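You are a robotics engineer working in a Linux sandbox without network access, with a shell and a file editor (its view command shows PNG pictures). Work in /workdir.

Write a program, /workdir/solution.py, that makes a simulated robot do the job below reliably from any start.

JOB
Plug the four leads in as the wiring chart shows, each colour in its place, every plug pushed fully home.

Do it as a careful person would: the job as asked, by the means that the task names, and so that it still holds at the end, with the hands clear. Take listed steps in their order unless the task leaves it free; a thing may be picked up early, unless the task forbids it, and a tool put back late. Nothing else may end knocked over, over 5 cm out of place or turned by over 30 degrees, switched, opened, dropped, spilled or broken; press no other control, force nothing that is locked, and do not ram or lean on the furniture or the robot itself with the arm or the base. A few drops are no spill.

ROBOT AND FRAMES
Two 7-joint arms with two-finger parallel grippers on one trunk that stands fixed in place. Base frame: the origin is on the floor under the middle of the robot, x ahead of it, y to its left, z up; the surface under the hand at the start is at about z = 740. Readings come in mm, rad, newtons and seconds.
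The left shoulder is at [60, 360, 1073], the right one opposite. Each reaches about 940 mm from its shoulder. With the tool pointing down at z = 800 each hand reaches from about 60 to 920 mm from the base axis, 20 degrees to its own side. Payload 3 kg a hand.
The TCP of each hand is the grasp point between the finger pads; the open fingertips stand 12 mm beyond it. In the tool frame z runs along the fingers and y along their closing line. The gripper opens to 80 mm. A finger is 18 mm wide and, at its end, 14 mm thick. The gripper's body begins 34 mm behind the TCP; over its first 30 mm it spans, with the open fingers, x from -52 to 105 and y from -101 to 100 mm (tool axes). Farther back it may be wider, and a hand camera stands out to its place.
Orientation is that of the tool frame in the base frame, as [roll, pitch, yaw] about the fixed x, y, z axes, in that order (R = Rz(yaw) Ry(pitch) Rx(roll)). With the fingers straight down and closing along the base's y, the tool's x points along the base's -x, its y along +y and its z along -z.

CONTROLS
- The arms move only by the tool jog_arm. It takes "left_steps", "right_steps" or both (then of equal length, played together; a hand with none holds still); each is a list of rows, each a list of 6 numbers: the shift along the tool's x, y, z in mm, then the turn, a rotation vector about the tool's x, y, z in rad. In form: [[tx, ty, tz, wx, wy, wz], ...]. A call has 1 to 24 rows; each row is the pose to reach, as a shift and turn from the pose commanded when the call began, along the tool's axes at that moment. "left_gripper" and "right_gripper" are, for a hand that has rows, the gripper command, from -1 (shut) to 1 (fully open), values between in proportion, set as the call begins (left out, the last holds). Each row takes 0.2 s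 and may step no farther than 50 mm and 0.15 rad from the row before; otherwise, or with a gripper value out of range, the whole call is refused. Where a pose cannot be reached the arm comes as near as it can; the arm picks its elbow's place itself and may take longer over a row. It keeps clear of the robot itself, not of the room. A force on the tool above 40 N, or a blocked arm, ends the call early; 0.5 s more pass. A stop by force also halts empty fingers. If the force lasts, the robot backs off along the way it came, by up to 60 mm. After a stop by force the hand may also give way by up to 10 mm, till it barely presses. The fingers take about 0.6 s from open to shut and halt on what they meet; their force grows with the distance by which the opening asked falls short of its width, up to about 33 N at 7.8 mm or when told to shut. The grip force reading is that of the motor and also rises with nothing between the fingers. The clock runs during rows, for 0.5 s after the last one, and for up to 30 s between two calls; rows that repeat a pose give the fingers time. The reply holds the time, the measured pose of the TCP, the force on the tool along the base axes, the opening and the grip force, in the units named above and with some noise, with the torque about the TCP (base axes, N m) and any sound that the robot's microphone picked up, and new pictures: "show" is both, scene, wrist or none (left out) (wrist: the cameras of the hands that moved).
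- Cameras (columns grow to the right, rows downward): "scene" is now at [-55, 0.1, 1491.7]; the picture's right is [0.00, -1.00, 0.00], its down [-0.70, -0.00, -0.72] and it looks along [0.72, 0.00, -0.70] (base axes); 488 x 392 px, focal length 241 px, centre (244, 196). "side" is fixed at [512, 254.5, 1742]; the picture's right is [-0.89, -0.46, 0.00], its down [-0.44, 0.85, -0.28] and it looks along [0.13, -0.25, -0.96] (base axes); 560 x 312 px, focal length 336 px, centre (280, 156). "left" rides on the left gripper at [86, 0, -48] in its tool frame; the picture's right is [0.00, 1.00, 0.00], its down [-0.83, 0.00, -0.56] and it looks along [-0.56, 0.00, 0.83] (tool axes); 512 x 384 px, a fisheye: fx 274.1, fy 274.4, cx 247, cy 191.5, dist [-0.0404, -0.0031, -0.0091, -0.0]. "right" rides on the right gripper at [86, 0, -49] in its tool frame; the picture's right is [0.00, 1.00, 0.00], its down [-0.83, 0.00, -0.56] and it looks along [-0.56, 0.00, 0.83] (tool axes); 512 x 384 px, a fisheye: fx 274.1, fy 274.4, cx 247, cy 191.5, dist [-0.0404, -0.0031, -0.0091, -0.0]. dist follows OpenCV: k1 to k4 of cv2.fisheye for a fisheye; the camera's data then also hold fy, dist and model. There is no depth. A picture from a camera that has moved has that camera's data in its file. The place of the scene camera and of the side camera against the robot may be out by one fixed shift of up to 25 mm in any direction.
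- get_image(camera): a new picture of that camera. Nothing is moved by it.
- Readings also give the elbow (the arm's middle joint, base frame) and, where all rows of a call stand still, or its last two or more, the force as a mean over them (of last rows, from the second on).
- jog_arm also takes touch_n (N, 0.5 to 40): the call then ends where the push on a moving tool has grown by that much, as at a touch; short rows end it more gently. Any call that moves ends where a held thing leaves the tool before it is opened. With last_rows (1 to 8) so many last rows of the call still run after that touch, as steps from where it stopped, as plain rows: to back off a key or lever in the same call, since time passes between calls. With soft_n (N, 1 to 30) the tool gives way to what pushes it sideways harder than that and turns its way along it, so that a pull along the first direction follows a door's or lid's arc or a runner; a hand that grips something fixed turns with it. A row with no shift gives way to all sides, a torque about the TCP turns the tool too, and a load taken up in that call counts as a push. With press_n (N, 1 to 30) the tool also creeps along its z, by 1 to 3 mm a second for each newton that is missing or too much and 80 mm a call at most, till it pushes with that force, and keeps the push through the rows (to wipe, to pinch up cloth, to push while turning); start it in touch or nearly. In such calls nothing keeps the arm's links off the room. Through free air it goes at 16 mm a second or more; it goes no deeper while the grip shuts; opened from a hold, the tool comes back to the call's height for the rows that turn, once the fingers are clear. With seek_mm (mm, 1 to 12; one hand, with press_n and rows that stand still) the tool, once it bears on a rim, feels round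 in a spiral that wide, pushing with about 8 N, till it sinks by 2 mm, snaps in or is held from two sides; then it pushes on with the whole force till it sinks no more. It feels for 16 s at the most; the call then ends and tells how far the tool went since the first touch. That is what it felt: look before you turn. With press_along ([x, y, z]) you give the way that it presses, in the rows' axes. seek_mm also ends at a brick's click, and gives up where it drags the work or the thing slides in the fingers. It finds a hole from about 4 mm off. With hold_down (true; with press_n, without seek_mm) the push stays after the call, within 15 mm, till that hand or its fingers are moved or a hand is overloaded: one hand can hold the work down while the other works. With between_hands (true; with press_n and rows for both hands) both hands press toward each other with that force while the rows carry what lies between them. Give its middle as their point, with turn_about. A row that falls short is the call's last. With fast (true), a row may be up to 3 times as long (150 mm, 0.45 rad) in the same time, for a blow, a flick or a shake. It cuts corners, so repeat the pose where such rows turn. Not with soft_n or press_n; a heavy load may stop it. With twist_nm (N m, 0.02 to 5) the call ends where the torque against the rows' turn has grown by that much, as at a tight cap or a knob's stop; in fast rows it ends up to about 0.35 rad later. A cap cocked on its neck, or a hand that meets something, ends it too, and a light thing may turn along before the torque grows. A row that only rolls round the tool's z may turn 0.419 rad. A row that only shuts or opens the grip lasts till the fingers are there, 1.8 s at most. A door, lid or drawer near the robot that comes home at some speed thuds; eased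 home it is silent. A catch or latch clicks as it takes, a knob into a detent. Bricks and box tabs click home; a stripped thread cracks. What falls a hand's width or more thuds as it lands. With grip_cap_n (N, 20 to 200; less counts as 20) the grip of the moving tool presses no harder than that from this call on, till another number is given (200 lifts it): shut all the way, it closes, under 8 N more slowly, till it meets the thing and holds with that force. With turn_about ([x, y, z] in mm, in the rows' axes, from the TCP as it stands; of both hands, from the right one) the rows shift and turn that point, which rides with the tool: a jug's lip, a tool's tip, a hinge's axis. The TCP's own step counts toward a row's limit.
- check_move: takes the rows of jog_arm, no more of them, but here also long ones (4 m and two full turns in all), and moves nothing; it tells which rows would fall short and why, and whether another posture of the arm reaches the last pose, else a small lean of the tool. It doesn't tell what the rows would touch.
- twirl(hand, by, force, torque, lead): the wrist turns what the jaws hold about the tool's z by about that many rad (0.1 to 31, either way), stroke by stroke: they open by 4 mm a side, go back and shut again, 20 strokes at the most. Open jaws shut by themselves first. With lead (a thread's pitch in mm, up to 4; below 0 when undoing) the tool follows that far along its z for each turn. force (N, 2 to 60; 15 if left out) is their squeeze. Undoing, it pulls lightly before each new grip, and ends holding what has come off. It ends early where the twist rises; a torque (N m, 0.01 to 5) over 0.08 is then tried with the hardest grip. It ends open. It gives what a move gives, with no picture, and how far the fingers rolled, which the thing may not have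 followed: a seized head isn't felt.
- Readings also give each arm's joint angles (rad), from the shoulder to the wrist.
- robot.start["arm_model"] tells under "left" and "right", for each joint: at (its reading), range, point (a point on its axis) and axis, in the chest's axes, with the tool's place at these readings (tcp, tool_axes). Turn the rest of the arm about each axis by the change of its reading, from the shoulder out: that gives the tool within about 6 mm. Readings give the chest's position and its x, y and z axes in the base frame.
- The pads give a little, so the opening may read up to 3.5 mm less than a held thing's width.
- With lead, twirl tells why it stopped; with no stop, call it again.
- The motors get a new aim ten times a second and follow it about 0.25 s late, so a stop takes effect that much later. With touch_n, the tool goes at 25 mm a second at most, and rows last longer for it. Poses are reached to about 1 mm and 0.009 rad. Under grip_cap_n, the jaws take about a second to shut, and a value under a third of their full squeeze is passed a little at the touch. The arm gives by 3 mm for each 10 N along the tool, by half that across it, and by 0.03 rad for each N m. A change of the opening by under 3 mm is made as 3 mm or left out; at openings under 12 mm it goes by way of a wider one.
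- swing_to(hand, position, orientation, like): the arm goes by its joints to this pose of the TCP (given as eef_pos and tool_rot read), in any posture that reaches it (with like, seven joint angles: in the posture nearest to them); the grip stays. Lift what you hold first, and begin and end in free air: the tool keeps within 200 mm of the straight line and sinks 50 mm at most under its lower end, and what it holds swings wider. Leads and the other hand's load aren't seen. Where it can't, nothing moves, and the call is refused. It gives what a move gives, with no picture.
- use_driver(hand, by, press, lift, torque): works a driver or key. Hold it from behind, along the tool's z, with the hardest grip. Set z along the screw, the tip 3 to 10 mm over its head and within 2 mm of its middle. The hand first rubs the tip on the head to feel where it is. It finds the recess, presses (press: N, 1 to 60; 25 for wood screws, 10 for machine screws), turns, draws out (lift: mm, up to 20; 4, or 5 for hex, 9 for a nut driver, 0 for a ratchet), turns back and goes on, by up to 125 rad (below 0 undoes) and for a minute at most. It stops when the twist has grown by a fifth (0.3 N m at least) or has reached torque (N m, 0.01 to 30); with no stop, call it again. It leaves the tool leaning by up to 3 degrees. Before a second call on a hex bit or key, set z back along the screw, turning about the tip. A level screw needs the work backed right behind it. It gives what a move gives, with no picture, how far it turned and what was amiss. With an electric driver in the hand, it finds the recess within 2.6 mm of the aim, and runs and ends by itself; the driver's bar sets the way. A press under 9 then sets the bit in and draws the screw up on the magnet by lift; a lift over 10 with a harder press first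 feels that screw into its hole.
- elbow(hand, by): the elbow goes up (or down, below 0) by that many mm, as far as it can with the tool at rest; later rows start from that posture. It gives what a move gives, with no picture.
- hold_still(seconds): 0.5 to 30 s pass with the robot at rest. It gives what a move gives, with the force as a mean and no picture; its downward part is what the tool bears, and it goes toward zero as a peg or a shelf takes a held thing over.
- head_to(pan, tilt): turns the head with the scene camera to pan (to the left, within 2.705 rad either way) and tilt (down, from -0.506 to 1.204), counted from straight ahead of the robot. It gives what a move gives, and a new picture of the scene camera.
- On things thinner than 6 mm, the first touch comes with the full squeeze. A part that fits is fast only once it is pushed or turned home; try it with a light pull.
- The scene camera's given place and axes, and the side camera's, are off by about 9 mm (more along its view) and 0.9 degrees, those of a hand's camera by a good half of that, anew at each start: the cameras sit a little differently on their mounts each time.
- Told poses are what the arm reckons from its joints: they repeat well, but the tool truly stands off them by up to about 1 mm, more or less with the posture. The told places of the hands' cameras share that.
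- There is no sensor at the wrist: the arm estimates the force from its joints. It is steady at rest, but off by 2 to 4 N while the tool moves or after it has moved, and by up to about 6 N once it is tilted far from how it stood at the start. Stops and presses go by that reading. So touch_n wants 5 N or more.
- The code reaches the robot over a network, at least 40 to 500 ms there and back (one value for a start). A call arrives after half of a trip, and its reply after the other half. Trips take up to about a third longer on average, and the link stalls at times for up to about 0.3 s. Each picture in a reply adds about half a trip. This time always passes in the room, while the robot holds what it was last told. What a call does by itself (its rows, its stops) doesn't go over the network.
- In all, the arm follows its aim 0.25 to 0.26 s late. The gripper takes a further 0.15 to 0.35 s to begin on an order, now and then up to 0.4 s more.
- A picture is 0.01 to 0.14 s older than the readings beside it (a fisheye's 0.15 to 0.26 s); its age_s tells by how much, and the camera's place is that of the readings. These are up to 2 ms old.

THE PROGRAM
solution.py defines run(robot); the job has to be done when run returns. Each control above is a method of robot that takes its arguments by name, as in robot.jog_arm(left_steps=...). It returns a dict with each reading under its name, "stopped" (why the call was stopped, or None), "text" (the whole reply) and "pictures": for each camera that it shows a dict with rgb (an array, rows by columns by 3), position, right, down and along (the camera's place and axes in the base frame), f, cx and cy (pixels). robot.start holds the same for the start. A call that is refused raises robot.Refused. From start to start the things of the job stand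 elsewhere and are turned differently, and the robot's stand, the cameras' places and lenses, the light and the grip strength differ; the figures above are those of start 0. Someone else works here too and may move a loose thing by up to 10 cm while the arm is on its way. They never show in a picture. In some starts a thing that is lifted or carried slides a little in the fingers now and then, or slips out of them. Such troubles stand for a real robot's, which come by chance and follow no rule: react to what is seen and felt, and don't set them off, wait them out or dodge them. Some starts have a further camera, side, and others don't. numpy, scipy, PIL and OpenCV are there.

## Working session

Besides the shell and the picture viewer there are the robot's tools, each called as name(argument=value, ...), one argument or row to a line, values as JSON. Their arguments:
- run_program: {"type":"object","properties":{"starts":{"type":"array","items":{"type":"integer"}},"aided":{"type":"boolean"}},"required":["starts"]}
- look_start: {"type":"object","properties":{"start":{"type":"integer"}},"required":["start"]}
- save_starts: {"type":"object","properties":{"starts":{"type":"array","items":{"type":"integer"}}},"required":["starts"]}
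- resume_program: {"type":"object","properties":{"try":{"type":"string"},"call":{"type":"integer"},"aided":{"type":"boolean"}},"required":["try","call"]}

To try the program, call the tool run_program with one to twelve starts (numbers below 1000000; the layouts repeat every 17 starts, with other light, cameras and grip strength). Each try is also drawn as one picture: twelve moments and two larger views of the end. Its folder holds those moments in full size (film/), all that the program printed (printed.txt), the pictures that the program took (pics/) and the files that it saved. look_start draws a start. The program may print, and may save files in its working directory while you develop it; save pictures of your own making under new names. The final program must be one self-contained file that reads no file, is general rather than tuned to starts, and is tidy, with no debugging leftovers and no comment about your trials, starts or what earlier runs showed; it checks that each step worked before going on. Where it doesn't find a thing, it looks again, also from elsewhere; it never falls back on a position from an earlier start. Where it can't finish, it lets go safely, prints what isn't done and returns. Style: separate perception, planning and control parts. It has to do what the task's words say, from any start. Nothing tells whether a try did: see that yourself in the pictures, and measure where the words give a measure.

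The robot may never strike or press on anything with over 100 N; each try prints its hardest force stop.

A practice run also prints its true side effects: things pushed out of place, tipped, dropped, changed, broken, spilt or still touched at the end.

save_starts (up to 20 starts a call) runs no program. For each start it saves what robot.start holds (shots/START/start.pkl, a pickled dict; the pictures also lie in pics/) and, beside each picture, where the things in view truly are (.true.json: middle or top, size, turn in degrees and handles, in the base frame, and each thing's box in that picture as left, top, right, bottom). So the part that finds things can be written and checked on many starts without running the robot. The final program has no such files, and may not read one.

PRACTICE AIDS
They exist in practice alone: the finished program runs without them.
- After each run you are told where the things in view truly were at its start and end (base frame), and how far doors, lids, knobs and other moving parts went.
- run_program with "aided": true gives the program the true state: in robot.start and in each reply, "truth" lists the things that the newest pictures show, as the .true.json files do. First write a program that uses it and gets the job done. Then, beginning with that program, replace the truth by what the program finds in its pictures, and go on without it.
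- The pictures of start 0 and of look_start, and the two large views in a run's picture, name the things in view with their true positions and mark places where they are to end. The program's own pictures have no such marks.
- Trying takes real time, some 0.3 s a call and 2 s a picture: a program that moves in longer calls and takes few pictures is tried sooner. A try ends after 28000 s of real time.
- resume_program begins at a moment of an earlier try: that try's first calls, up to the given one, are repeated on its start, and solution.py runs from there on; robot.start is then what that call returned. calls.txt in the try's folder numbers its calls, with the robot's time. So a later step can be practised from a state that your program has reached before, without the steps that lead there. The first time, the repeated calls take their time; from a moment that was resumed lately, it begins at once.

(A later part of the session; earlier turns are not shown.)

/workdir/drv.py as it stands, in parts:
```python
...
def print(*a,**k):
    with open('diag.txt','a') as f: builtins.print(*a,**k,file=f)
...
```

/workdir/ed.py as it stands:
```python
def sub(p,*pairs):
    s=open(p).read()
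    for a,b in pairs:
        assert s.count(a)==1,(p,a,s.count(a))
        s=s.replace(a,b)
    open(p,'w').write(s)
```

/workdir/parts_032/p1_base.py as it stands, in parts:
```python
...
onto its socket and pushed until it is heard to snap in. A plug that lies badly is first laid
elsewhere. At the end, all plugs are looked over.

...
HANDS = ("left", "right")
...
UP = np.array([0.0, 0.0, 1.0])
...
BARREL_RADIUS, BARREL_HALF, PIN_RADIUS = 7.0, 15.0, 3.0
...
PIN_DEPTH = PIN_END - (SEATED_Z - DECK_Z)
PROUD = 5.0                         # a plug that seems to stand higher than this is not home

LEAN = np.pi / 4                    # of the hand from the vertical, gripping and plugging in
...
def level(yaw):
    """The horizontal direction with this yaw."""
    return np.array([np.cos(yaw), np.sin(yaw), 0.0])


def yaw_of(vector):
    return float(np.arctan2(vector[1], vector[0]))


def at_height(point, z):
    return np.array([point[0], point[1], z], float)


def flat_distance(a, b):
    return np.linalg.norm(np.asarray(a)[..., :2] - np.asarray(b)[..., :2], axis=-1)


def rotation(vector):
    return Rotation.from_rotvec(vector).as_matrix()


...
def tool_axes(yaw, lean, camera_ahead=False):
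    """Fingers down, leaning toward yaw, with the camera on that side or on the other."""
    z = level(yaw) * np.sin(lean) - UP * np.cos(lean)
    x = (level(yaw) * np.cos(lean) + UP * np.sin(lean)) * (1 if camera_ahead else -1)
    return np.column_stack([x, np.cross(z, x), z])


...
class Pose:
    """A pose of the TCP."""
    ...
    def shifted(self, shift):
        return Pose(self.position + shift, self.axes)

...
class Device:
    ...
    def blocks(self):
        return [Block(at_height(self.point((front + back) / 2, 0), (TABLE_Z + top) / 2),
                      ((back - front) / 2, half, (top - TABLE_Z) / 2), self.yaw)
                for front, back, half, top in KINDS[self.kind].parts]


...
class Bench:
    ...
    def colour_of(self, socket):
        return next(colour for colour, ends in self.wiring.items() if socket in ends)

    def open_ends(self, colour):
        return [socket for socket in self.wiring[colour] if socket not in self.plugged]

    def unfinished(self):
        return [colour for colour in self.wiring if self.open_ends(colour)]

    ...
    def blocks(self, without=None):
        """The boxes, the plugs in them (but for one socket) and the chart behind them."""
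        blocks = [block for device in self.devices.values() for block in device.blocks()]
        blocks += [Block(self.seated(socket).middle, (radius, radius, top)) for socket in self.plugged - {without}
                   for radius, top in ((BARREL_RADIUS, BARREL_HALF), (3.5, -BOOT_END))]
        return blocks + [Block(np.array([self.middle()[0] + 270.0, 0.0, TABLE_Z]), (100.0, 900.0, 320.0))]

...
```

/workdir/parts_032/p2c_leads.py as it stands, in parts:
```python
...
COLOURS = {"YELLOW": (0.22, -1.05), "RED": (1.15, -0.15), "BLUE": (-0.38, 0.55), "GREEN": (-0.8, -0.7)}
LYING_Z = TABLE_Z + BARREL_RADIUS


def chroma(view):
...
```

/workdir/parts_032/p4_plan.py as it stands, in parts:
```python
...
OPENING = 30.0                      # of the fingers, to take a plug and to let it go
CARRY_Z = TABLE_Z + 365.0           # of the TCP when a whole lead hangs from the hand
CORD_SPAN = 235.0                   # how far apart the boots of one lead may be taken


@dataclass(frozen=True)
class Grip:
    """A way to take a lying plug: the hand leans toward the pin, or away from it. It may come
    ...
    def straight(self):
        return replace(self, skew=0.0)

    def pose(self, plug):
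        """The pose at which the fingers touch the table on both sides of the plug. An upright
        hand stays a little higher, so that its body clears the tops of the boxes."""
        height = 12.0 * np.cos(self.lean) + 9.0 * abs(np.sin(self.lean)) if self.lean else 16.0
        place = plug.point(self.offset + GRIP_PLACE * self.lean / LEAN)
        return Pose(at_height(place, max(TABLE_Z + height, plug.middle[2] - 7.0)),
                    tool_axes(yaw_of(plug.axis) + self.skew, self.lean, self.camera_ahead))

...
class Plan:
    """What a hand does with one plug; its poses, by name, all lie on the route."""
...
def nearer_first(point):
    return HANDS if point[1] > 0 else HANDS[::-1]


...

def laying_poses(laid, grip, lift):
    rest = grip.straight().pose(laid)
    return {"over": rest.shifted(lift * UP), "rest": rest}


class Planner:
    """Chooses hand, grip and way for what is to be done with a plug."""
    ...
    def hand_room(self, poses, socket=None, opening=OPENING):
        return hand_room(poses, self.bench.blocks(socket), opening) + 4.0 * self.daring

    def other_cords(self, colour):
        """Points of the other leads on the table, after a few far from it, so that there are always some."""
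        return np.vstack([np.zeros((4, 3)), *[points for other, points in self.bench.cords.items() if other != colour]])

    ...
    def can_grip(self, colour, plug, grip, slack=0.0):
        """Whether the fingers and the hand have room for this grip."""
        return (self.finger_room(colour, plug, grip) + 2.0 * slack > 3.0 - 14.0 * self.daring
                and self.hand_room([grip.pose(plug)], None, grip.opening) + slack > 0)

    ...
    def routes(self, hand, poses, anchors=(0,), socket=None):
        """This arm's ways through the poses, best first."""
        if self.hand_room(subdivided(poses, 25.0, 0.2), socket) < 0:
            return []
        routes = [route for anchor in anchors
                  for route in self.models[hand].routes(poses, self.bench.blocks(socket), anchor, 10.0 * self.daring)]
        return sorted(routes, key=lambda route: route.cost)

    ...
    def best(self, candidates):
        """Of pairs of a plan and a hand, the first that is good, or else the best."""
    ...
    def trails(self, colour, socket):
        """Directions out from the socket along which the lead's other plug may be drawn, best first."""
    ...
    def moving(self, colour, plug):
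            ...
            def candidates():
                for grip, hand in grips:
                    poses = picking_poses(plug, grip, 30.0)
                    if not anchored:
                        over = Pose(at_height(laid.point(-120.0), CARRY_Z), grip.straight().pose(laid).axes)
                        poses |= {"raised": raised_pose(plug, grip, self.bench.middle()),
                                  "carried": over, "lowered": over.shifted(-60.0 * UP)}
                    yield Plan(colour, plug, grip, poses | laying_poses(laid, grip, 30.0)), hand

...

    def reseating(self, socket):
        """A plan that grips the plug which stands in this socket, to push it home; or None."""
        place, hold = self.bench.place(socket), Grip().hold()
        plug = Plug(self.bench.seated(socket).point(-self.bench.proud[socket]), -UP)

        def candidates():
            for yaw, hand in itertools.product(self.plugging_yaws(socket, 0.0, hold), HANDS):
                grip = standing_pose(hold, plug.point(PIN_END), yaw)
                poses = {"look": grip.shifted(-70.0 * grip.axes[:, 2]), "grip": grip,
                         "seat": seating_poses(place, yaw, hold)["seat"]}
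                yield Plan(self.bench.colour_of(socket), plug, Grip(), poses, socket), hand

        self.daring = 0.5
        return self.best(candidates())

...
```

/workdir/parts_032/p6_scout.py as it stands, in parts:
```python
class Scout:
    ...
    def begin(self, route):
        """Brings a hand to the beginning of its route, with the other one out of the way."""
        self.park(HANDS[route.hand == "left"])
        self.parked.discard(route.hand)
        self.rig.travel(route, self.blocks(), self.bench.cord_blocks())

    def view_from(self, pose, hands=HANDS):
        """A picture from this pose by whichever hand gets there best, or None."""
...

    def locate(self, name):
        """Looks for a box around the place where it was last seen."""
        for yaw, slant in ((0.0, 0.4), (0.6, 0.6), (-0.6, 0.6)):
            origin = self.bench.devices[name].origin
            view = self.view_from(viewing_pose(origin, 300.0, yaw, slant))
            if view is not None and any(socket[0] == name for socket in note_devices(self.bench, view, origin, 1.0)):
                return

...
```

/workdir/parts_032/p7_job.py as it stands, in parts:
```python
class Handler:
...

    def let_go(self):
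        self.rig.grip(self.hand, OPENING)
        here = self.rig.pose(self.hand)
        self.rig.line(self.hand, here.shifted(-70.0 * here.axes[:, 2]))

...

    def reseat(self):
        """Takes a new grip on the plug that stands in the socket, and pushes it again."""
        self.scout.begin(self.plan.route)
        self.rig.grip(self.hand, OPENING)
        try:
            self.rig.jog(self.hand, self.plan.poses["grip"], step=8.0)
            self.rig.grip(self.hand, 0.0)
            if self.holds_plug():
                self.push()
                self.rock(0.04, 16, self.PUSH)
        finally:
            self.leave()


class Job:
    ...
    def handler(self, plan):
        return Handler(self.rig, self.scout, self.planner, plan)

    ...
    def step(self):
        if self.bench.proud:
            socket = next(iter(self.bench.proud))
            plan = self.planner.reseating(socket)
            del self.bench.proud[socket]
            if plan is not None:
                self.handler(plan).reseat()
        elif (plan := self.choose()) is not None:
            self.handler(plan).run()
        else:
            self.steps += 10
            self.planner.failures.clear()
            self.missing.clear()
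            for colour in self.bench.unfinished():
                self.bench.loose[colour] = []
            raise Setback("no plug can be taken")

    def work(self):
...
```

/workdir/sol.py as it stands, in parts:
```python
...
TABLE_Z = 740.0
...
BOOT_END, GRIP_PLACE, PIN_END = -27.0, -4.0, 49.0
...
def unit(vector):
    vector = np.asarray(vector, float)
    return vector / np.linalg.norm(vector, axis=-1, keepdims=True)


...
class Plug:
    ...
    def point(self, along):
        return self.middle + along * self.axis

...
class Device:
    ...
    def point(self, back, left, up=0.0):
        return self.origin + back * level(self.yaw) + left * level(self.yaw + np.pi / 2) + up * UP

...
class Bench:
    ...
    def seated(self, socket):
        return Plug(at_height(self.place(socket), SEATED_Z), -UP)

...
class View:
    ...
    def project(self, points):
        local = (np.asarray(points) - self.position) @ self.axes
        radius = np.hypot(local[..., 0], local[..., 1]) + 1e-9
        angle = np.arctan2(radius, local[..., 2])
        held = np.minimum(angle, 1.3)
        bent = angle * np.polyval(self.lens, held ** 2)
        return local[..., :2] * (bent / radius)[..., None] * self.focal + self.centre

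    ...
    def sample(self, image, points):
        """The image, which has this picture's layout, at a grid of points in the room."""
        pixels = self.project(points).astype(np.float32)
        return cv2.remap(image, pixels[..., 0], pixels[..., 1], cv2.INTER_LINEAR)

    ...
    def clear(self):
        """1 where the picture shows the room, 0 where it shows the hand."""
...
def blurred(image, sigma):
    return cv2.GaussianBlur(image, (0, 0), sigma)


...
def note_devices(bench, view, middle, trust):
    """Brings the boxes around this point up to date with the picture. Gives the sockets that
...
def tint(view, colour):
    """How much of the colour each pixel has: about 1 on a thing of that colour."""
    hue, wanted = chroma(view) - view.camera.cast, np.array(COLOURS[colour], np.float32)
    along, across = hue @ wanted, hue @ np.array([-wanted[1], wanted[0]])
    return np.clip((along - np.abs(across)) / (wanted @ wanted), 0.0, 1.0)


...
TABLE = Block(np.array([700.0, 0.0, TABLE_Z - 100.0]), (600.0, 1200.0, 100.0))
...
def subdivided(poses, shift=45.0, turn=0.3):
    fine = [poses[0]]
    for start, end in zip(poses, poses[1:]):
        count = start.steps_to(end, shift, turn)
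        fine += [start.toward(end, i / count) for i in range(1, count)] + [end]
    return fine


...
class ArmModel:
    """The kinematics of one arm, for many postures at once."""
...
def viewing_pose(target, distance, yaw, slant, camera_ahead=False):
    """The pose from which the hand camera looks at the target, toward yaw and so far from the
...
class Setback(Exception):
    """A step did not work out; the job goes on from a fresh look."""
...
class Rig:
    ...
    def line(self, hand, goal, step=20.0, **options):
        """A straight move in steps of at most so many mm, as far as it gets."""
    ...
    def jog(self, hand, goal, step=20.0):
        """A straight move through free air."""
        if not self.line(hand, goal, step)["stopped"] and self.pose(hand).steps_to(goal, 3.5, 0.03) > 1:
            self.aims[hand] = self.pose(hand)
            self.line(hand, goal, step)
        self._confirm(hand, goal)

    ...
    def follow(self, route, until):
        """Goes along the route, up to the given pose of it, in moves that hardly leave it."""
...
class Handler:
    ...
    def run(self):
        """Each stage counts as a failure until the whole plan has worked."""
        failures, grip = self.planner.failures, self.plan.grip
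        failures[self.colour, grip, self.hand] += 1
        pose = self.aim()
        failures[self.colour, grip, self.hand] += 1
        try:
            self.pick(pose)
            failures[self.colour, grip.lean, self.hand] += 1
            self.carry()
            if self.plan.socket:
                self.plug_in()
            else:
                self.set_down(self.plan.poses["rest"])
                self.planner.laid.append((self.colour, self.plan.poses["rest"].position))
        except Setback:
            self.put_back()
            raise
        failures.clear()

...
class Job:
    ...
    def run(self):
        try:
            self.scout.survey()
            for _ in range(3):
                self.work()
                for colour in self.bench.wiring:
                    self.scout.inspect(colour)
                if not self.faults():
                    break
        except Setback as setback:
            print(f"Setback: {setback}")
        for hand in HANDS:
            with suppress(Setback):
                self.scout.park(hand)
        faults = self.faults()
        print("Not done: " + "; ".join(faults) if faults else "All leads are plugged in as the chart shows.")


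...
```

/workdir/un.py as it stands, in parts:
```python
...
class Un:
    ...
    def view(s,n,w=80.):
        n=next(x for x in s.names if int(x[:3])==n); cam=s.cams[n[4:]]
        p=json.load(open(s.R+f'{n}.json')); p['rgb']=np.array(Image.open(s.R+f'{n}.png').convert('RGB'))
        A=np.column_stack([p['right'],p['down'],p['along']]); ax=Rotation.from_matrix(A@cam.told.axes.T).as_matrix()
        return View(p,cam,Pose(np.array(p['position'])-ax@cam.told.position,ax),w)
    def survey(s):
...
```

```bash
cd /workdir && for d in runs/025* runs/028* runs/029* runs/03[0-2]*; do echo "$d: $(cut -c1-70 $d/printed.txt | sed 's/Setback: //; s/All leads are plugged in as the chart shows./OK/' | tr '\n' '|' | cut -c1-330)"; done; for d in runs/026* runs/027*; do echo "== $d"; grep -E "DROP|Setback|STOP|DONE|Not done|daring [01].[5]|daring 1" $d/diag.txt | cut -c1-120 | head -14; done
```

```text
runs/025_start10729: the hand has no room at STROBE 3 IN|OK|DONE 8 t 913.4 calls 463 pics 90|
runs/025_start11731: OK|DONE 8 t 757.4 calls 384 pics 75|
runs/025_start12737: OK|DONE 8 t 788.0 calls 459 pics 83|
runs/025_start1701: OK|DONE 8 t 706.2 calls 385 pics 75|
runs/025_start2703: the fingers missed the YELLOW plug|OK|DONE 8 t 697.4 calls 451 pics 86|
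runs/025_start3709: OK|DONE 8 t 757.0 calls 423 pics 81|
runs/025_start4711: the hand has no room at STROBE 3 IN|OK|DONE 8 t 716.7 calls 456 pics 87|
runs/025_start5713: OK|DONE 8 t 725.3 calls 440 pics 80|
runs/025_start6717: OK|DONE 8 t 672.3 calls 426 pics 81|
runs/025_start7719: OK|DONE 8 t 809.4 calls 404 pics 78|
runs/025_start8721: OK|DONE 8 t 736.7 calls 437 pics 82|
runs/025_start9723: OK|DONE 8 t 676.7 calls 420 pics 82|
runs/028_start30600: OK|
runs/028_start32930: OK|
runs/028_start35260: OK|
runs/028_start37590: OK|
runs/028_start39920: the hand has no room at STROBE 1 IN|the hand has no room at STROBE 1 IN|the hand has no room at STROBE 1 IN|the hand has no room at STROBE 1 IN|the hand has no room at STROBE 1 IN|OK|
runs/028_start42250: OK|
runs/028_start44580: the GREEN plug is not where it was|OK|
runs/028_start46910: OK|
runs/028_start49240: the GREEN plug does not go into STROBE 2 LINK|the BLUE plug lies otherwise than was thought|the fingers missed the RED plug|OK|
runs/028_start51570: OK|
runs/028_start53900: OK|
runs/028_start56230: OK|
runs/029_start30600: the fingers missed the YELLOW plug|OK|DONE 8 t 749.6 calls 437 pics 85|
runs/029_start39920: the BLUE plug is not where it was|OK|DONE 8 t 761.7 calls 473 pics 86|
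runs/029_start49240: OK|DONE 8 t 820.4 calls 473 pics 87|
runs/030_start30600: time: 628.1|left_eef_pos: [339.7, 640.0, 1130.0]|left_tool_rot: [-3.14, 0.002, 1.843]|left_contact_force: [0.3, -0.4, 1.4]|left_ft_torque: [-0.02, 0.07, -0.07]|left_width: 79.9|left_gripper_force: 0.1|left_joint angles: [-2.32, 1.428, 2.203, 2.307, -1.011, 1.916, -1.164]|left_elbow: [-99.8, 629.2, 1166.8]|right_eef_pos: [806.7, 
runs/031_start12: OK|DONE 8 t 859.4 calls 439 pics 83|
runs/031_start13: OK|DONE 8 t 1056.3 calls 478 pics 87|
runs/031_start14: OK|DONE 8 t 849.5 calls 470 pics 86|
runs/031_start15: OK|DONE 8 t 689.4 calls 398 pics 75|
runs/031_start16: OK|DONE 8 t 760.7 calls 384 pics 76|
runs/031_start4: OK|DONE 8 t 771.2 calls 448 pics 81|
runs/032_start58560: the YELLOW plug has slipped from the fingers|OK|
runs/032_start60890: OK|
runs/032_start63220: the fingers missed the YELLOW plug|OK|
runs/032_start65550: OK|
runs/032_start67880: OK|
runs/032_start70210: OK|
runs/032_start72540: OK|
runs/032_start74870: OK|
runs/032_start77200: the fingers missed the BLUE plug|OK|
runs/032_start79530: stopped in row 1 (right hand): the force on the tool passed i|stopped in row 1 (right hand): the force on the tool passed i|no plug can be taken|stopped in row 1 (right hand): the force on the tool passed i|stopped in row 1 (right hand): the force on the tool passed i|no plug can be taken|stopped in row 1 (right hand): the force
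runs/032_start81860: OK|
runs/032_start88850: OK|
== runs/026_start207
[c45 d16] Setback: the YELLOW plug has been moved
[c61 d19] DROP A:carried
[c84 d22] Setback: the YELLOW plug does not sit well in the fingers
[c144 d35] DROP B:nearest
[c164 d35] Setback: the RED plug has slipped from the fingers
DONE 8 t 783.3 calls 475 pics 93
== runs/026_start209
[c62 d17] DROP A:nearest
[c73 d17] Setback: the GREEN plug has slipped from the fingers
[c154 d30] DROP B:lifted
[c162 d30] Setback: the BLUE plug has slipped from the fingers
[c375 d70] Setback: the GREEN plug lies otherwise than was thought
[c593 d127] Setback: no plug can be taken
[c720 d166] Setback: no plug can be taken
[c811 d191] BLUE lean 0.30 skew 0.40 ('move', False, array([582., -22.])) left cost 0.7 yaw 0.00 daring 0.5 t 1357.8
[c823 d196] Setback: the BLUE plug has been moved
STOP no plug can be taken
DONE 4 t 1442.4 calls 860 pics 208
== runs/026_start210
[c49 d14] DROP A:raised
[c54 d14] Setback: the YELLOW plug has slipped from the fingers
[c139 d30] DROP B:nearest
[c152 d30] Setback: the RED plug has slipped from the fingers
[c427 d86] Setback: no plug can be taken
DONE 8 t 811.1 calls 505 pics 102
== runs/026_start212
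[c48 d16] Setback: the GREEN plug has been moved
[c77 d22] DROP A:nearest
[c88 d22] Setback: the GREEN plug has slipped from the fingers
[c103 d27] Setback: the BLUE plug has been moved
[c168 d40] DROP B:nearest
[c493 d99] Setback: no plug can be taken
[c499 d100] Setback: no plug can be taken
STOP no plug can be taken
DONE 7 t 776.4 calls 501 pics 102
== runs/026_start214
[c68 d15] Setback: PEDAL has been moved
[c99 d21] DROP A:nearest
[c111 d21] Setback: the RED plug has slipped from the fingers
[c172 d34] DROP B:nearest
[c183 d34] Setback: the GREEN plug has slipped from the fingers
[c298 d57] Setback: the YELLOW plug has been moved
[c303 d59] Setback: the RED plug lies otherwise than was thought
[c381 d74] RED lean 0.52 skew -0.25 ('STROBE 1', 'IN') left cost 1.2 yaw -0.15 daring 0.5 t 694.2
[c389 d76] Setback: the RED plug lies otherwise than was thought
DONE 8 t 1038.6 calls 554 pics 109
== runs/026_start216
[c51 d14] DROP A:carried
[c74 d17] Setback: the YELLOW plug does not sit well in the fingers
[c192 d38] DROP B:sight
[c198 d38] Setback: the GREEN plug has slipped from the fingers
[c246 d47] Setback: the fingers missed the BLUE plug
[c297 d56] BLUE lean 0.65 skew 0.00 ('STROBE 2', 'IN') right cost 1.9 yaw -0.00 daring 1.0 t 517.1
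[c309 d58] Setback: the fingers missed the BLUE plug
[c313 d59] BLUE lean 0.79 skew 0.00 ('STROBE 2', 'IN') left cost 1.1 yaw -0.15 daring 1.0 t 567.9
[c321 d61] Setback: the BLUE plug lies otherwise than was thought
[c321 d61] BLUE lean 0.79 skew -0.25 ('STROBE 2', 'IN') left cost 1.5 yaw -0.15 daring 1.0 t 612.5
[c334 d63] Setback: the fingers missed the BLUE plug
[c338 d64] BLUE lean 0.52 skew 0.00 ('STROBE 2', 'IN') left cost 1.3 yaw -0.15 daring 0.5 t 662.1
[c366 d69] Setback: the hand has no room at STROBE 2 IN
[c370 d70] BLUE lean 0.79 skew 0.25 ('STROBE 2', 'IN') left cost 1.4 yaw -0.15 daring 0.5 t 730.2
== runs/027_start205
[c64 d17] DROP A:nearest
[c70 d17] Setback: the GREEN plug has slipped from the fingers
[c138 d30] DROP B:nearest
[c152 d30] Setback: the BLUE plug has slipped from the fingers
DONE 8 t 826.1 calls 507 pics 94
== runs/027_start208
[c51 d14] DROP A:raised
[c56 d14] Setback: the GREEN plug has slipped from the fingers
[c133 d28] DROP B:nearest
[c147 d28] Setback: the BLUE plug has slipped from the fingers
DONE 8 t 888.0 calls 474 pics 88
== runs/027_start209
[c65 d17] DROP A:nearest
[c71 d17] Setback: the GREEN plug has slipped from the fingers
[c139 d30] DROP B:hover
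[c153 d30] Setback: the BLUE plug has slipped from the fingers
DONE 8 t 793.5 calls 495 pics 96
== runs/027_start211
[c56 d14] DROP A:lowered
[c61 d14] Setback: the GREEN plug has slipped from the fingers
[c124 d27] DROP B:nearest
[c130 d27] Setback: the BLUE plug has slipped from the fingers
DONE 8 t 910.0 calls 495 pics 94
== runs/027_start212
[c47 d16] Setback: the GREEN plug has been moved
[c76 d22] DROP A:nearest
[c82 d22] Setback: the GREEN plug has slipped from the fingers
[c97 d27] Setback: the BLUE plug has been moved
[c163 d40] DROP B:nearest
[c169 d40] Setback: the BLUE plug has slipped from the fingers
DONE 8 t 866.9 calls 558 pics 109
== runs/027_start213
[c69 d17] DROP A:hover
[c97 d20] Setback: the GREEN plug does not sit well in the fingers
[c184 d35] DROP B:nearest
[c188 d35] DROP B:hover
[c201 d35] Setback: the YELLOW plug has slipped from the fingers
[c289 d55] Setback: the RED plug has been moved
[c306 d61] Setback: the RED plug has been moved
DONE 8 t 863.4 calls 572 pics 111
== runs/027_start217
[c50 d14] DROP A:raised
[c55 d14] Setback: the RED plug has slipped from the fingers
[c113 d24] DROP B:sight
[c119 d24] Setback: the GREEN plug has slipped from the fingers
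[c131 d27] Setback: the GREEN plug lies otherwise than was thought
DONE 8 t 1128.4 calls 511 pics 91
== runs/027_start219
[c85 d18] DROP A:nearest
[c91 d18] Setback: the GREEN plug has slipped from the fingers
[c103 d23] Setback: the BLUE plug has been moved
[c176 d34] Setback: STROBE 2 is not where it was
[c276 d56] DROP B:sight
[c282 d56] Setback: the RED plug has slipped from the fingers
[c329 d65] DROP B:nearest
[c344 d65] Setback: the left hand fell short of its goal
[c422 d79] Setback: STROBE 2 is not where it was
[c448 d85] Setback: stopped in row 1 (right hand): the force on the tool passed its limit at 43 N (the readings are from
[c492 d92] Setback: STROBE 2 is not where it was
[c510 d97] Setback: stopped in row 1 (left hand): the force on the tool passed its limit at 40 N (the readings are from 
[c525 d99] Setback: stopped in row 1 (right hand): the force on the tool passed its limit at 48 N (the readings are from
[c542 d103] Setback: stopped in row 1 (left hand): the force on the tool passed its limit at 46 N (the readings are from
```

```bash
cd /workdir && cat parts/p2_see.py; cat dev.py; cat tb.py | head -40; cat build.py ed.py; sed -n 1,60p parts/p2d_hold.py
```

```text
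# ======================================================================================
# Perception
# ======================================================================================

FINE_STEP = 0.25                    # mm to a pixel, where a part of a picture is looked at closely
FINGER_SECTIONS = (((0, 12), (14, 12), (0, -10), (16, -8)), ((2, -10), (16, -6), (12, -36), (30, -30)))
DIGIT_STROKES = {"1": (10, 24, 37, 8, 37, 92, 10, 92, 62, 92),
                 "2": (10, 26, 16, 13, 34, 8, 53, 13, 58, 30, 50, 47, 20, 72, 9, 92, 61, 92),
                 "3": (10, 24, 17, 12, 34, 8, 52, 12, 57, 28, 48, 43, 30, 48,
                       50, 53, 60, 70, 53, 87, 34, 92, 16, 88, 8, 75)}


class Camera:
    """A hand camera: its told pose in the tool frame, the shift and turn in its own axes that
    correct that, the hue that the table top has in its pictures, and by how much a held plug's
    pin has looked longer than it should."""

    def __init__(self, picture, tool):
        axes = np.column_stack([picture["right"], picture["down"], picture["along"]])
        self.told = Pose(tool.to_tool(picture["position"]), Rotation.from_matrix(tool.axes.T @ axes).as_matrix())
        self.mount = np.zeros(6)
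        self.cast = None
        self.pin_excess = []

    @property
    def position(self):
        return self.told.to_base(self.mount[:3])

    @property
    def axes(self):
        return self.told.axes @ cv2.Rodrigues(self.mount[3:])[0]


class View:
    """A picture of a hand camera (a fisheye), with the hand's pose and opening."""

    def __init__(self, picture, camera, tool, opening):
        self.rgb = picture["rgb"]
        self.camera, self.tool, self.opening = camera, tool, opening
        self.focal = np.array([picture["f"], picture["fy"]])
        self.centre = np.array([picture["cx"], picture["cy"]])
        self.lens = np.r_[np.asarray(picture["dist"], float)[::-1], 1.0]

    @property
    def position(self):
        return self.tool.to_base(self.camera.position)

    @property
    def axes(self):
        return self.tool.axes @ self.camera.axes

    def project(self, points):
        local = (np.asarray(points) - self.position) @ self.axes
        radius = np.hypot(local[..., 0], local[..., 1]) + 1e-9
        angle = np.arctan2(radius, local[..., 2])
        held = np.minimum(angle, 1.3)
        bent = angle * np.polyval(self.lens, held ** 2)
        return local[..., :2] * (bent / radius)[..., None] * self.focal + self.centre

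    def rays(self, pixels):
        local = (np.asarray(pixels) - self.centre) / self.focal
        bent = np.linalg.norm(local, axis=-1, keepdims=True) + 1e-9
        angle = bent
        for _ in range(10):
            angle = bent / np.polyval(self.lens, np.minimum(angle, 1.3) ** 2)
        return np.concatenate([local * np.sin(angle) / bent, np.cos(angle)], -1) @ self.axes.T

    def on_level(self, pixels, z):
        """Where the pixels' rays meet the horizontal plane at this height."""
        rays = self.rays(pixels)
        return self.position + rays * ((z - self.position[2]) / np.minimum(rays[..., 2:], -1e-3))

    def sample(self, image, points):
        """The image, which has this picture's layout, at a grid of points in the room."""
        pixels = self.project(points).astype(np.float32)
        return cv2.remap(image, pixels[..., 0], pixels[..., 1], cv2.INTER_LINEAR)

    @cached_property
    def grey(self):
        """The logarithm of the brightness, in which shadows keep their contrast."""
        return np.log(self.rgb.mean(2, dtype=np.float32) + 12.0)

    @cached_property
    def clear(self):
        """1 where the picture shows the room, 0 where it shows the hand."""
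        hand = np.zeros(self.rgb.shape[:2], np.uint8)
        edge = self.project(self.tool.to_base([(20, y, -27) for y in range(-130, 131, 10)]))
        cv2.fillPoly(hand, [np.vstack([edge, [(999, 999), (-999, 999)]]).astype(np.int32)], 1)
        for side, section in itertools.product((-1, 1), FINGER_SECTIONS):
            corners = [(x, side * (self.opening / 2 + y), z) for x in (-10, 10) for y, z in section]
            pixels = self.project(self.tool.to_base(corners)).astype(np.int32)
            cv2.fillConvexPoly(hand, cv2.convexHull(pixels), 1)
        return 1.0 - cv2.dilate(hand, np.ones((17, 17), np.uint8)).astype(np.float32)
"""dev helpers: logging wrapper around the robot"""
import pickle,numpy as np,time
np.set_printoptions(precision=2,suppress=True,linewidth=170)
class Logged:
    def __init__(s,robot,verbose=True):
        s.r=robot; s.start=robot.start; s.Refused=robot.Refused; s.last=robot.start; s.n=0; s.truth=robot.start.get('truth'); s.f=open('log.txt','w'); s.npic=0
        pickle.dump({k:({c:{a:b for a,b in p.items() if a!='rgb'} for c,p in v.items()} if k=='pictures' else v) for k,v in robot.start.items()},open('start.pkl','wb'))
    def __getattr__(s,name):
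        def f(**k):
            s.n+=1
            try: r=getattr(s.r,name)(**k)
            except s.Refused as e:
                print(s.n,name,'REFUSED',e,file=s.f,flush=True); raise
            if r.get('truth') is not None: s.truth=r['truth']
            if 'left_eef_pos' in r:
                s.last=r
                h=k.get('hand') or ('left' if 'left_steps' in k else 'right' if 'right_steps' in k else None)
                ex=[l[:500] for l in r['text'].split('\n') if not l.startswith(('left_','right_','chest','head ','time','left joints','right joints','stops so far','truth'))]
                o={a:b for a,b in k.items() if a in('touch_n','press_n','seek_mm','left_gripper','right_gripper','soft_n')}
                if h: print(s.n,name,h[0],f"t={r['time']} p={r[h+'_eef_pos']} F={r[h+'_contact_force']} w={r[h+'_width']} q={np.array(r[h+'_joint angles'])}",
                    ('dq=%.2f'%np.abs(np.array(k['like'])-r[h+'_joint angles']).max()) if 'like' in k else '',o or '',ex or '',file=s.f,flush=True)
                else: print(s.n,name,r['time'],ex or '',file=s.f,flush=True)
            for c,p in (r.get('pictures') or {}).items():
                pickle.dump({'pic':p,'cam':c,'call':s.n,'truth':r.get('truth'),'state':{a:b for a,b in s.last.items() if a not in('pictures','text','truth','arm_model')}},open(f'd{s.npic}.pkl','wb'))
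                print(s.n,name,c,f'd{s.npic}',file=s.f,flush=True); s.npic+=1
            return r
        return f
from dl import *
NAMES={'foot switch':'PEDAL','strobe controller':'CONTROL'}
NM={'foot switch':'PEDAL','strobe controller':'CONTROL','first strobe':'STROBE 1','second strobe':'STROBE 2','third strobe':'STROBE 3'}
WIR={"YELLOW": (("PEDAL", "OUT"), ("CONTROL", "PEDAL")), "RED": (("CONTROL", "OUT"), ("STROBE 1", "IN")),"BLUE": (("STROBE 1", "LINK"), ("STROBE 2", "IN")), "GREEN": (("STROBE 2", "LINK"), ("STROBE 3", "IN"))}
def true_plug(t):
    y=np.radians(t['yaw']+90); tl=np.radians(t['tilt']); ax=level(y)*np.sin(tl)-UP*np.cos(tl)
    return Plug(np.array(t['centre'])-11*ax,ax)
class R: pass
def job_for(s):
    ds=survey(s); r=R(); r.start=ld(f'runs/008_start{s}/start.pkl'); r.start["pictures"]={h:ds[0]["pic"] for h in HANDS}; j=Job(r); b=j.bench
    for n,(p,y) in true_devices(ds).items(): b.devices[NM[n]]=Device(NAMES.get(n,'STROBE'),p,y)
    b.wiring=WIR
    cams=cameras(ds)
    for h in HANDS: cams[h].mount=ld('mounts.pkl')[s][h]
    for n in (0,2,3,4,1,6,8,9,10,7):
        v=view(ds[n],cams[ds[n]['cam']])
        if v.camera.cast is None: v.camera.cast=table_cast(v,np.array([560,v.position[1]*.7,0]))
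        note_leads(b,v,COLOURS)
    return j
import glob,sys
src=''.join(open(f).read() for f in sorted(glob.glob('/workdir/parts/p*.py')))
open('/workdir/sol.py','w').write(src)
if len(sys.argv)>1: open('/workdir/solution.py','w').write(src)
def sub(p,*pairs):
    s=open(p).read()
    for a,b in pairs:
        assert s.count(a)==1,(p,a,s.count(a))
        s=s.replace(a,b)
    open(p,'w').write(s)


# ---- The plug in the hand

def peak(values, places, near, within):
    """The place of the greatest value near this place, finer than the places' spacing."""
    fine = np.arange(near - within, near + within, 0.02)
    return fine[np.argmax(CubicSpline(places, values)(fine))]


def barrel_end(views, colour, grids, along, near):
    """Where the barrel's colour ends toward the pin, and the grids' column of its middle; or
    None if no barrel is there. The grids run along the plug in steps of FINE_STEP."""
    image = np.mean([view.sample(view.rgb.astype(np.float32), grid) for view, grid in zip(views, grids)], 0)
    hue = (image[..., ::2] - image[..., 1:2]) @ np.array(COLOURS[colour], np.float32)
    hue = cv2.morphologyEx(hue, cv2.MORPH_CLOSE, np.ones((1, 21), np.uint8))      # over the shine
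    body = cv2.blur(hue, (round(13.0 / FINE_STEP) | 1, round(9.0 / FINE_STEP) | 1))
    column = body[np.abs(along - near + 8.0) < 8.0].mean(0).argmax()
    profile = hue[:, max(column - 18, 0):column + 19].mean(1)
    rim = peak(-gaussian_filter1d(profile, 0.4 / FINE_STEP, order=1), along, near, 11.0)
    behind = (along > rim - 12.0) & (along < rim - 2.0)
    shade = np.mean([view.sample(tint(view, colour), grid[behind]) for view, grid in zip(views, grids)], 0)
    if shade[:, max(column - 22, 0):column + 23].mean() < 0.2:
        return None
    return rim, body[np.abs(along - rim + 6.0) < 1.0].mean(0).argmax()


def edge_directions(view, grid):
    """The picture's edges as complex numbers, whose angle is twice that of the edge's normal."""
    logs = blurred(np.log(view.sample(view.rgb.astype(np.float32), grid) + 12.0), 0.3 / FINE_STEP)
    down, right = np.gradient(logs, FINE_STEP, axis=(0, 1))
    return ((right + 1j * down) ** 2).sum(2) / ((right ** 2 + down ** 2).sum(2) + 0.002) ** 0.8


@cache
def tip_pattern():
    """The edge directions of a pin's round end, and against them those of a pin that goes on."""
    radius = 2.8
    down, right = np.mgrid[-32:33, -20:21] * FINE_STEP
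    outward = right + 1j * np.maximum(down + radius, 0.0)
    outline = np.exp(-((np.abs(outward) - radius) / 0.5) ** 2 + 2j * np.angle(outward))
    sides = np.exp(-((np.abs(right) - radius) / 0.5) ** 2)
    pattern = np.where(down < -radius, 0.3, 1.0) * outline - 0.3 * sides * (down > 0)
    return pattern / np.abs(pattern).sum()


def pin_ends(views, colour, expected):
    """Where the two ends of collar and pin seem to lie along the plug that is expected in the
    tool frame, from pictures with different things behind it; or None."""
    grid = plane_grid(expected.point(30.0), -expected.axis, np.array([0.0, 1.0, 0.0]), 84.0, 32.0, FINE_STEP)
    along, grids = (grid[:, 0] - expected.middle) @ expected.axis, [view.tool.to_base(grid) for view in views]
    found = barrel_end(views, colour, grids, along, BARREL_HALF)
    if found is None:
        return None
    rim, column = found
    edges = np.mean([edge_directions(view, grid) for view, grid in zip(views, grids)], 0)
    scores = cv2.filter2D(edges.real, -1, tip_pattern().real) + cv2.filter2D(edges.imag, -1, tip_pattern().imag)
    scores = scores[:, max(column - 5, 0):column + 6].max(1)
    tip = peak(scores, along, rim + 34.5, 7.0)
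    on_pin = np.abs(along - rim - 22.0) < 8.0
```

```bash
cd /workdir && cat > t_cord.py <<'E'
from un import *
import time
CORD_LENGTH, CORD_STEP = 280.0, 8.0
def traced_cord(views, colour, plug):
    shades = [blurred(np.minimum(tint(view, colour), 0.5), 1.2) * view.clear for view in views]
    bends = np.array(list(itertools.product(np.linspace(-0.4, 0.4, 5), repeat=3)))
    paths, marks = np.array([[plug.point(BOOT_END + CORD_STEP), plug.point(BOOT_END)]]), np.zeros((1, 0))
    costs = np.zeros(1)
    for _ in range(int(CORD_LENGTH / CORD_STEP)):
        ends = paths[:, -1:] + CORD_STEP * unit(unit(paths[:, -1:] - paths[:, -2:-1]) + bends)
        seen = np.sort([view.sample(shade, ends) for view, shade in zip(views, shades)], 0)
        seen = seen[1] + 0.5 * seen.mean(0)
        total = (costs[:, None] + 0.3 * (bends ** 2).sum(1) - seen + (ends[..., 2] < TABLE_Z)).ravel()
        order = np.argsort(total)
        firsts = np.unique(np.round(ends.reshape(-1, 3)[order] / 2.5), axis=0, return_index=True)[1]
        kept = order[np.sort(firsts)[:200]]
        paths = np.hstack([paths[kept // len(bends)], ends.reshape(-1, 1, 3)[kept]])
        marks, costs = np.column_stack([marks[kept // len(bends)], seen.ravel()[kept]]), total[kept]
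    return paths[0, 2:], marks[0]
def show(views, pts, name='v/a.png'):
    ims=[]
    for v in views:
        im=v.rgb.copy()
        for p in v.project(pts): cv2.circle(im,tuple(int(x) for x in p),1,(255,0,255),-1)
        ims.append(im)
    while len(ims)%2: ims.append(ims[0]*0)
    Image.fromarray(np.vstack([np.hstack(ims[i:i+2]) for i in range(0,len(ims),2)])).save(name)
if __name__=='__main__':
    u=Un('032_start79530','s79530'); b=u.survey()
    for ns in ((97,103,106),(125,127,133,135)):
        views=[u.view(n) for n in ns]; t=time.time()
        pts,m=traced_cord(views,'GREEN',b.seated(('STROBE 2','LINK'))); print(time.time()-t)
        print(np.column_stack([pts,m])[::2])
    show(views,pts)
E
python3 t_cord.py
```

```text
0.8685088157653809
[[ 707.77 -213.75  837.84    0.74]
 [ 717.81 -210.74  848.68    0.69]
 [ 729.67 -200.95  846.23    0.73]
 [ 741.22 -196.95  836.43    0.72]
 [ 753.01 -200.75  826.42    0.73]
 [ 764.81 -204.48  816.4     0.72]
 [ 776.16 -206.53  805.37    0.69]
 [ 786.8  -206.84  793.52    0.64]
 [ 795.82 -212.04  781.46    0.6 ]
 [ 804.11 -214.48  768.      0.64]
 [ 816.03 -213.7   757.35    0.66]
 [ 828.76 -212.86  747.79    0.65]
 [ 843.33 -212.99  741.51    0.6 ]
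 [ 853.3  -202.29  745.85    0.32]
 [ 848.28 -191.35  754.68    0.59]
 [ 836.07 -188.83  764.5     0.57]
 [ 823.55 -192.31  773.69    0.59]
 [ 811.29 -197.28  782.69    0.58]]
0.9477889537811279
[[ 707.74 -212.21  837.7     0.12]
 [ 710.74 -207.7   852.68    0.11]
 [ 704.63 -196.02  861.46    0.09]
 [ 693.91 -184.49  863.79    0.11]
 [ 683.71 -175.23  855.98    0.12]
 [ 674.35 -170.05  844.27    0.12]
 [ 665.15 -169.82  831.18    0.12]
 [ 658.54 -171.13  816.75    0.12]
 [ 651.98 -174.02  802.45    0.12]
 [ 647.41 -181.24  789.1     0.12]
 [ 644.49 -189.92  775.98    0.11]
 [ 644.78 -200.45  764.15    0.11]
 [ 648.2  -212.4   754.08    0.11]
 [ 652.04 -225.86  746.33    0.09]
 [ 656.22 -240.49  741.38    0.11]
 [ 663.38 -254.71  741.29    0.11]
 [ 670.55 -268.93  742.8     0.11]
 [ 677.72 -283.15  744.31    0.12]]
```

View /workdir/v/a.png

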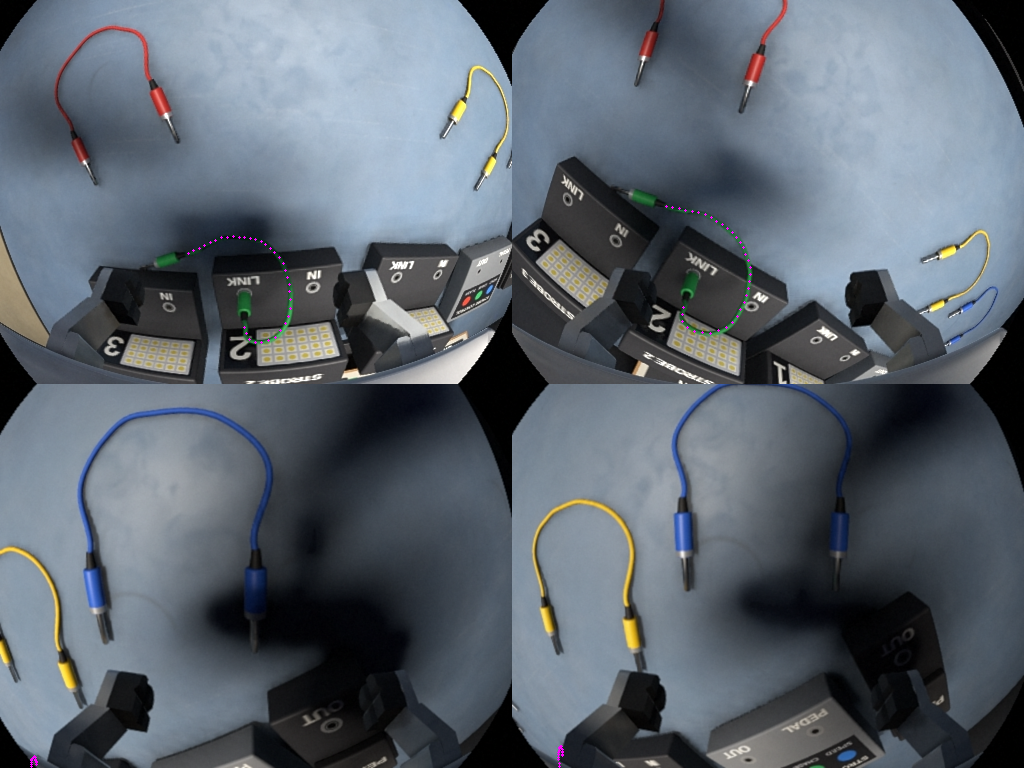

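```bash
cd /workdir && python3 - <<'E'
from ed import sub
sub('parts/p1_base.py',
 ("PROUD = 5.0 ", "CORD_LENGTH = 280.0                 # from boot to boot\nPROUD = 5.0 "),
 ("elsewhere. At the end, all plugs are looked over.", "elsewhere, or drawn out by its cord. At the end, all plugs are looked over."))
open('parts/p2c_leads.py','a').write('''

def traced_cord(views, colour, plug):
    """Points of the cord that leaves this plug, CORD_STEP apart, as far as it can be followed.
    Of many smooth paths, the one is kept that shows the colour best in all views but one."""
    shades = [blurred(np.minimum(tint(view, colour), 0.5), 1.2) * view.clear for view in views]
    bends = np.array(list(itertools.product(np.linspace(-0.4, 0.4, 5), repeat=3)))
    paths = np.array([[plug.point(BOOT_END + CORD_STEP), plug.point(BOOT_END)]])
    costs, marks = np.zeros(1), np.zeros((1, 0))
    for _ in range(round(CORD_LENGTH / CORD_STEP)):
        ends = paths[:, -1:] + CORD_STEP * unit(unit(paths[:, -1:] - paths[:, -2:-1]) + bends)
        seen = np.sort([view.sample(shade, ends) for view, shade in zip(views, shades)], 0)
        totals = costs[:, None] + 0.3 * (bends ** 2).sum(1) - seen[1] - seen.mean(0) + (ends[..., 2] < TABLE_Z)
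        ends, order = ends.reshape(-1, 3), np.argsort(totals.ravel())
        kept = order[np.sort(np.unique(np.round(ends[order] / 2.5), axis=0, return_index=True)[1])[:200]]
        paths = np.hstack([paths[kept // len(bends)], ends[kept, None]])
        costs, marks = totals.ravel()[kept], np.column_stack([marks[kept // len(bends)], seen[1].ravel()[kept]])
    lost = np.convolve(marks[0] < 0.12, np.ones(4), "valid") == 4
    return paths[0, 1:lost.argmax() + 2 if lost.any() else None]
''')
sub('parts/p2c_leads.py',("LYING_Z = TABLE_Z + BARREL_RADIUS\n","LYING_Z = TABLE_Z + BARREL_RADIUS\nCORD_STEP = 8.0\n"))
sub('parts/p4_plan.py',
 ("CARRY_Z =", "CORD_OPENING = 18.0                 # to take a cord\nCARRY_Z ="),
 ("may be taken\n\n\n@dataclass(frozen", "may be taken\nEASING = 50.0                       # by which a stretched cord is slackened before it is let go\n\n\n@dataclass(frozen"),
 ('''def laying_poses(laid, grip, lift):
    rest = grip.straight().pose(laid)
    return {"over": rest.shifted(lift * UP), "rest": rest}
''','''def laying_poses(laid, grip, easing):
    rest = grip.straight().pose(laid)
    return {"over": rest.shifted(30.0 * UP), "rest": rest.shifted(-easing * laid.axis)}


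def dragging_poses(course, index, outward, roll, camera_ahead):
    """For taking a cord at this point of its course, with the hand square to it and rolled about
    it, and for stretching it outward from the plug at which it begins."""
    along = unit(course[index + 1] - course[index - 1])
    lean = np.clip(np.arcsin(along[2]), -LEAN, LEAN)
    axes = rotation(roll * along) @ tool_axes(yaw_of(along), lean, camera_ahead)
    grip = Pose(at_height(course[index], max(course[index][2] - 3.0, TABLE_Z + 12.0)), axes)
    span = index * CORD_STEP - (CORD_LENGTH - CORD_SPAN)
    over = Pose(course[0] + span * unit(outward - 0.2 * UP), tool_axes(yaw_of(outward), 0.0, camera_ahead))
    return {"look": grip.shifted(-80.0 * axes[:, 2]), "above": grip.shifted(-30.0 * axes[:, 2]), "grip": grip,
            "lifted": grip.shifted(20.0 * (UP + outward)), "over": over,
            "rest": over.shifted(-span / CORD_SPAN * (EASING * outward + 25.0 * UP))}
'''),
 ("and self.hand_room([grip.pose(plug)], None, grip.opening) + slack > 0)",
  "and hand_room([grip.pose(plug)], self.bench.blocks(), grip.opening) + slack > 0)"),
 ("if self.hand_room(subdivided(poses, 25.0, 0.2), socket) < 0:", "if self.hand_room(subdivided(poses, 25.0, 0.2), socket, CORD_OPENING) < 0:"),
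 ("poses | laying_poses(laid, grip, 30.0)), hand", "poses | laying_poses(laid, grip, EASING * anchored)), hand"),
 ('''    def reseating(self, socket):''','''    def dragging(self, socket, course):
        """A plan that takes the cord which has this course from this socket, as near to its loose end
        as there is room, and draws it out from the boxes; or None."""
        colour = self.bench.colour_of(socket)
        outward = self.trails(colour, socket)[0]

        def candidates():
            for index, roll, ahead in itertools.product(range(len(course) - 3, 13, -1), (0.0, 0.35, -0.35), (0, 1)):
                poses = dragging_poses(course, index, outward, roll, ahead)
                if (hand_room([poses["grip"]], [TABLE], CORD_OPENING) > -2.0
                        and flat_distance(self.other_cords(colour), course[index]).min() > 25.0):
                    for hand in nearer_first(course[index]):
                        yield Plan(colour, self.bench.seated(socket), Grip(), poses), hand

        self.daring = 0.0
        return self.best(candidates())

    def reseating(self, socket):'''))
sub('parts/p6_scout.py',
 ('''    def locate(self, name):''','''    def trace(self, socket):
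        """The course of the cord from the plug in this socket; it is empty if too few views are had."""
        bench, views = self.bench, []
        for yaw, slant in ((0.9, 0.6), (0.0, 0.1), (0.0, 0.85), (-0.9, 0.6)):
            target = bench.seated(socket).middle - 30.0 * level(0.0)
            view = self.view_from(viewing_pose(target, 300.0, yaw, slant))
            if view is not None:
                note_devices(bench, view, target, 0.0)
                views.append(view)
        return traced_cord(views, bench.colour_of(socket), bench.seated(socket)) if len(views) > 2 else []

    def locate(self, name):'''))
sub('parts/p7_job.py',
 ('''    def reseat(self):''','''    def drag(self):
        """Takes a cord, and draws the plug at its loose end out onto free table."""
        rig, hand, poses = self.rig, self.hand, self.plan.poses
        self.scout.begin(self.plan.route)
        rig.grip(hand, CORD_OPENING)
        try:
            rig.jog(hand, poses["above"])
            rig.line(hand, poses["grip"], step=2.0, touch_n=6.0)
            rig.grip(hand, 0.0)
            for name in ("lifted", "over", "rest"):
                rig.follow(self.plan.route, poses[name])
        finally:
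            self.let_go(CORD_OPENING)

    def reseat(self):'''),
 ('''    def let_go(self):
        self.rig.grip(self.hand, OPENING)''','''    def let_go(self, opening=OPENING):
        self.rig.grip(self.hand, opening)'''),
 ('''            self.steps += 10
            self.planner.failures.clear()
            self.missing.clear()
            for colour in self.bench.unfinished():
                self.bench.loose[colour] = []
            raise Setback("no plug can be taken")
''','''            print("No plug can be taken where it lies.")
            self.start_afresh()

    def start_afresh(self):
        """Forgets what has failed and where the loose plugs lie, and draws out those that hang on a box."""
        bench = self.bench
        self.steps += 5
        self.planner.failures.clear()
        self.missing.clear()
        bench.loose.update({colour: [] for colour in bench.unfinished()})
        for socket in sorted(bench.plugged):
            if bench.open_ends(bench.colour_of(socket)):
                plan = self.planner.dragging(socket, self.scout.trace(socket))
                if plan is not None:
                    self.handler(plan).drag()
'''))
E
python3 build.py && cat > t_cord.py <<'E'
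from un import *
import time
def show(views, pts, name='v/a.png'):
    ims=[]
    for v in views:
        im=v.rgb.copy()
        for p in v.project(pts): cv2.circle(im,tuple(int(x) for x in p),1,(255,0,255),-1)
        ims.append(im)
    while len(ims)%2: ims.append(ims[0]*0)
    Image.fromarray(np.vstack([np.hstack(ims[i:i+2]) for i in range(0,len(ims),2)])).save(name)
if __name__=='__main__':
    u=Un('032_start79530','s79530'); b=u.survey()
    b.wiring={'GREEN':(('STROBE 2','LINK'),('STROBE 3','IN'))}; b.plugged.add(('STROBE 2','LINK')); b.cords={}
    views=[u.view(n) for n in (125,127,133)]
    pts=traced_cord(views,'GREEN',b.seated(('STROBE 2','LINK'))); print(len(pts),pts[::3])
    P=Planner(b,{h:ArmModel(u.start,h) for h in HANDS}); t=time.time()
    p=P.dragging(('STROBE 2','LINK'),pts); print(time.time()-t,p.hand,p.route.cost)
    for k,v in p.poses.items(): print(k,v.position,v.axes[:,2],v.axes[:,0])
E
python3 t_cord.py
```

```text
36 [[ 706.2  -213.75  830.  ]
 [ 706.2  -210.67  853.7 ]
 [ 696.37 -193.75  866.05]
 [ 683.74 -175.76  858.09]
 [ 671.39 -169.92  838.57]
 [ 662.17 -169.37  816.62]
 [ 653.31 -175.18  795.2 ]
 [ 646.61 -187.5   775.89]
 [ 648.11 -202.64  757.73]
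 [ 649.7  -224.59  749.62]
 [ 655.9  -247.49  747.68]
 [ 668.61 -267.84  747.39]]
0.41652703285217285 right 0.22552418851661873
look [ 602.85 -211.97  839.24] [ 0.61  0.42 -0.68] [0.4  0.58 0.71]
above [ 633.24 -191.1   805.46] [ 0.61  0.42 -0.68] [0.4  0.58 0.71]
grip [ 651.47 -178.57  785.19] [ 0.61  0.42 -0.68] [0.4  0.58 0.71]
lifted [ 631.47 -178.57  805.19] [ 0.61  0.42 -0.68] [0.4  0.58 0.71]
over [ 601.28 -213.75  809.02] [-0.  0. -1.] [ 1. -0. -0.]
rest [ 624.05 -213.75  797.63] [-0.  0. -1.] [ 1. -0. -0.]
```

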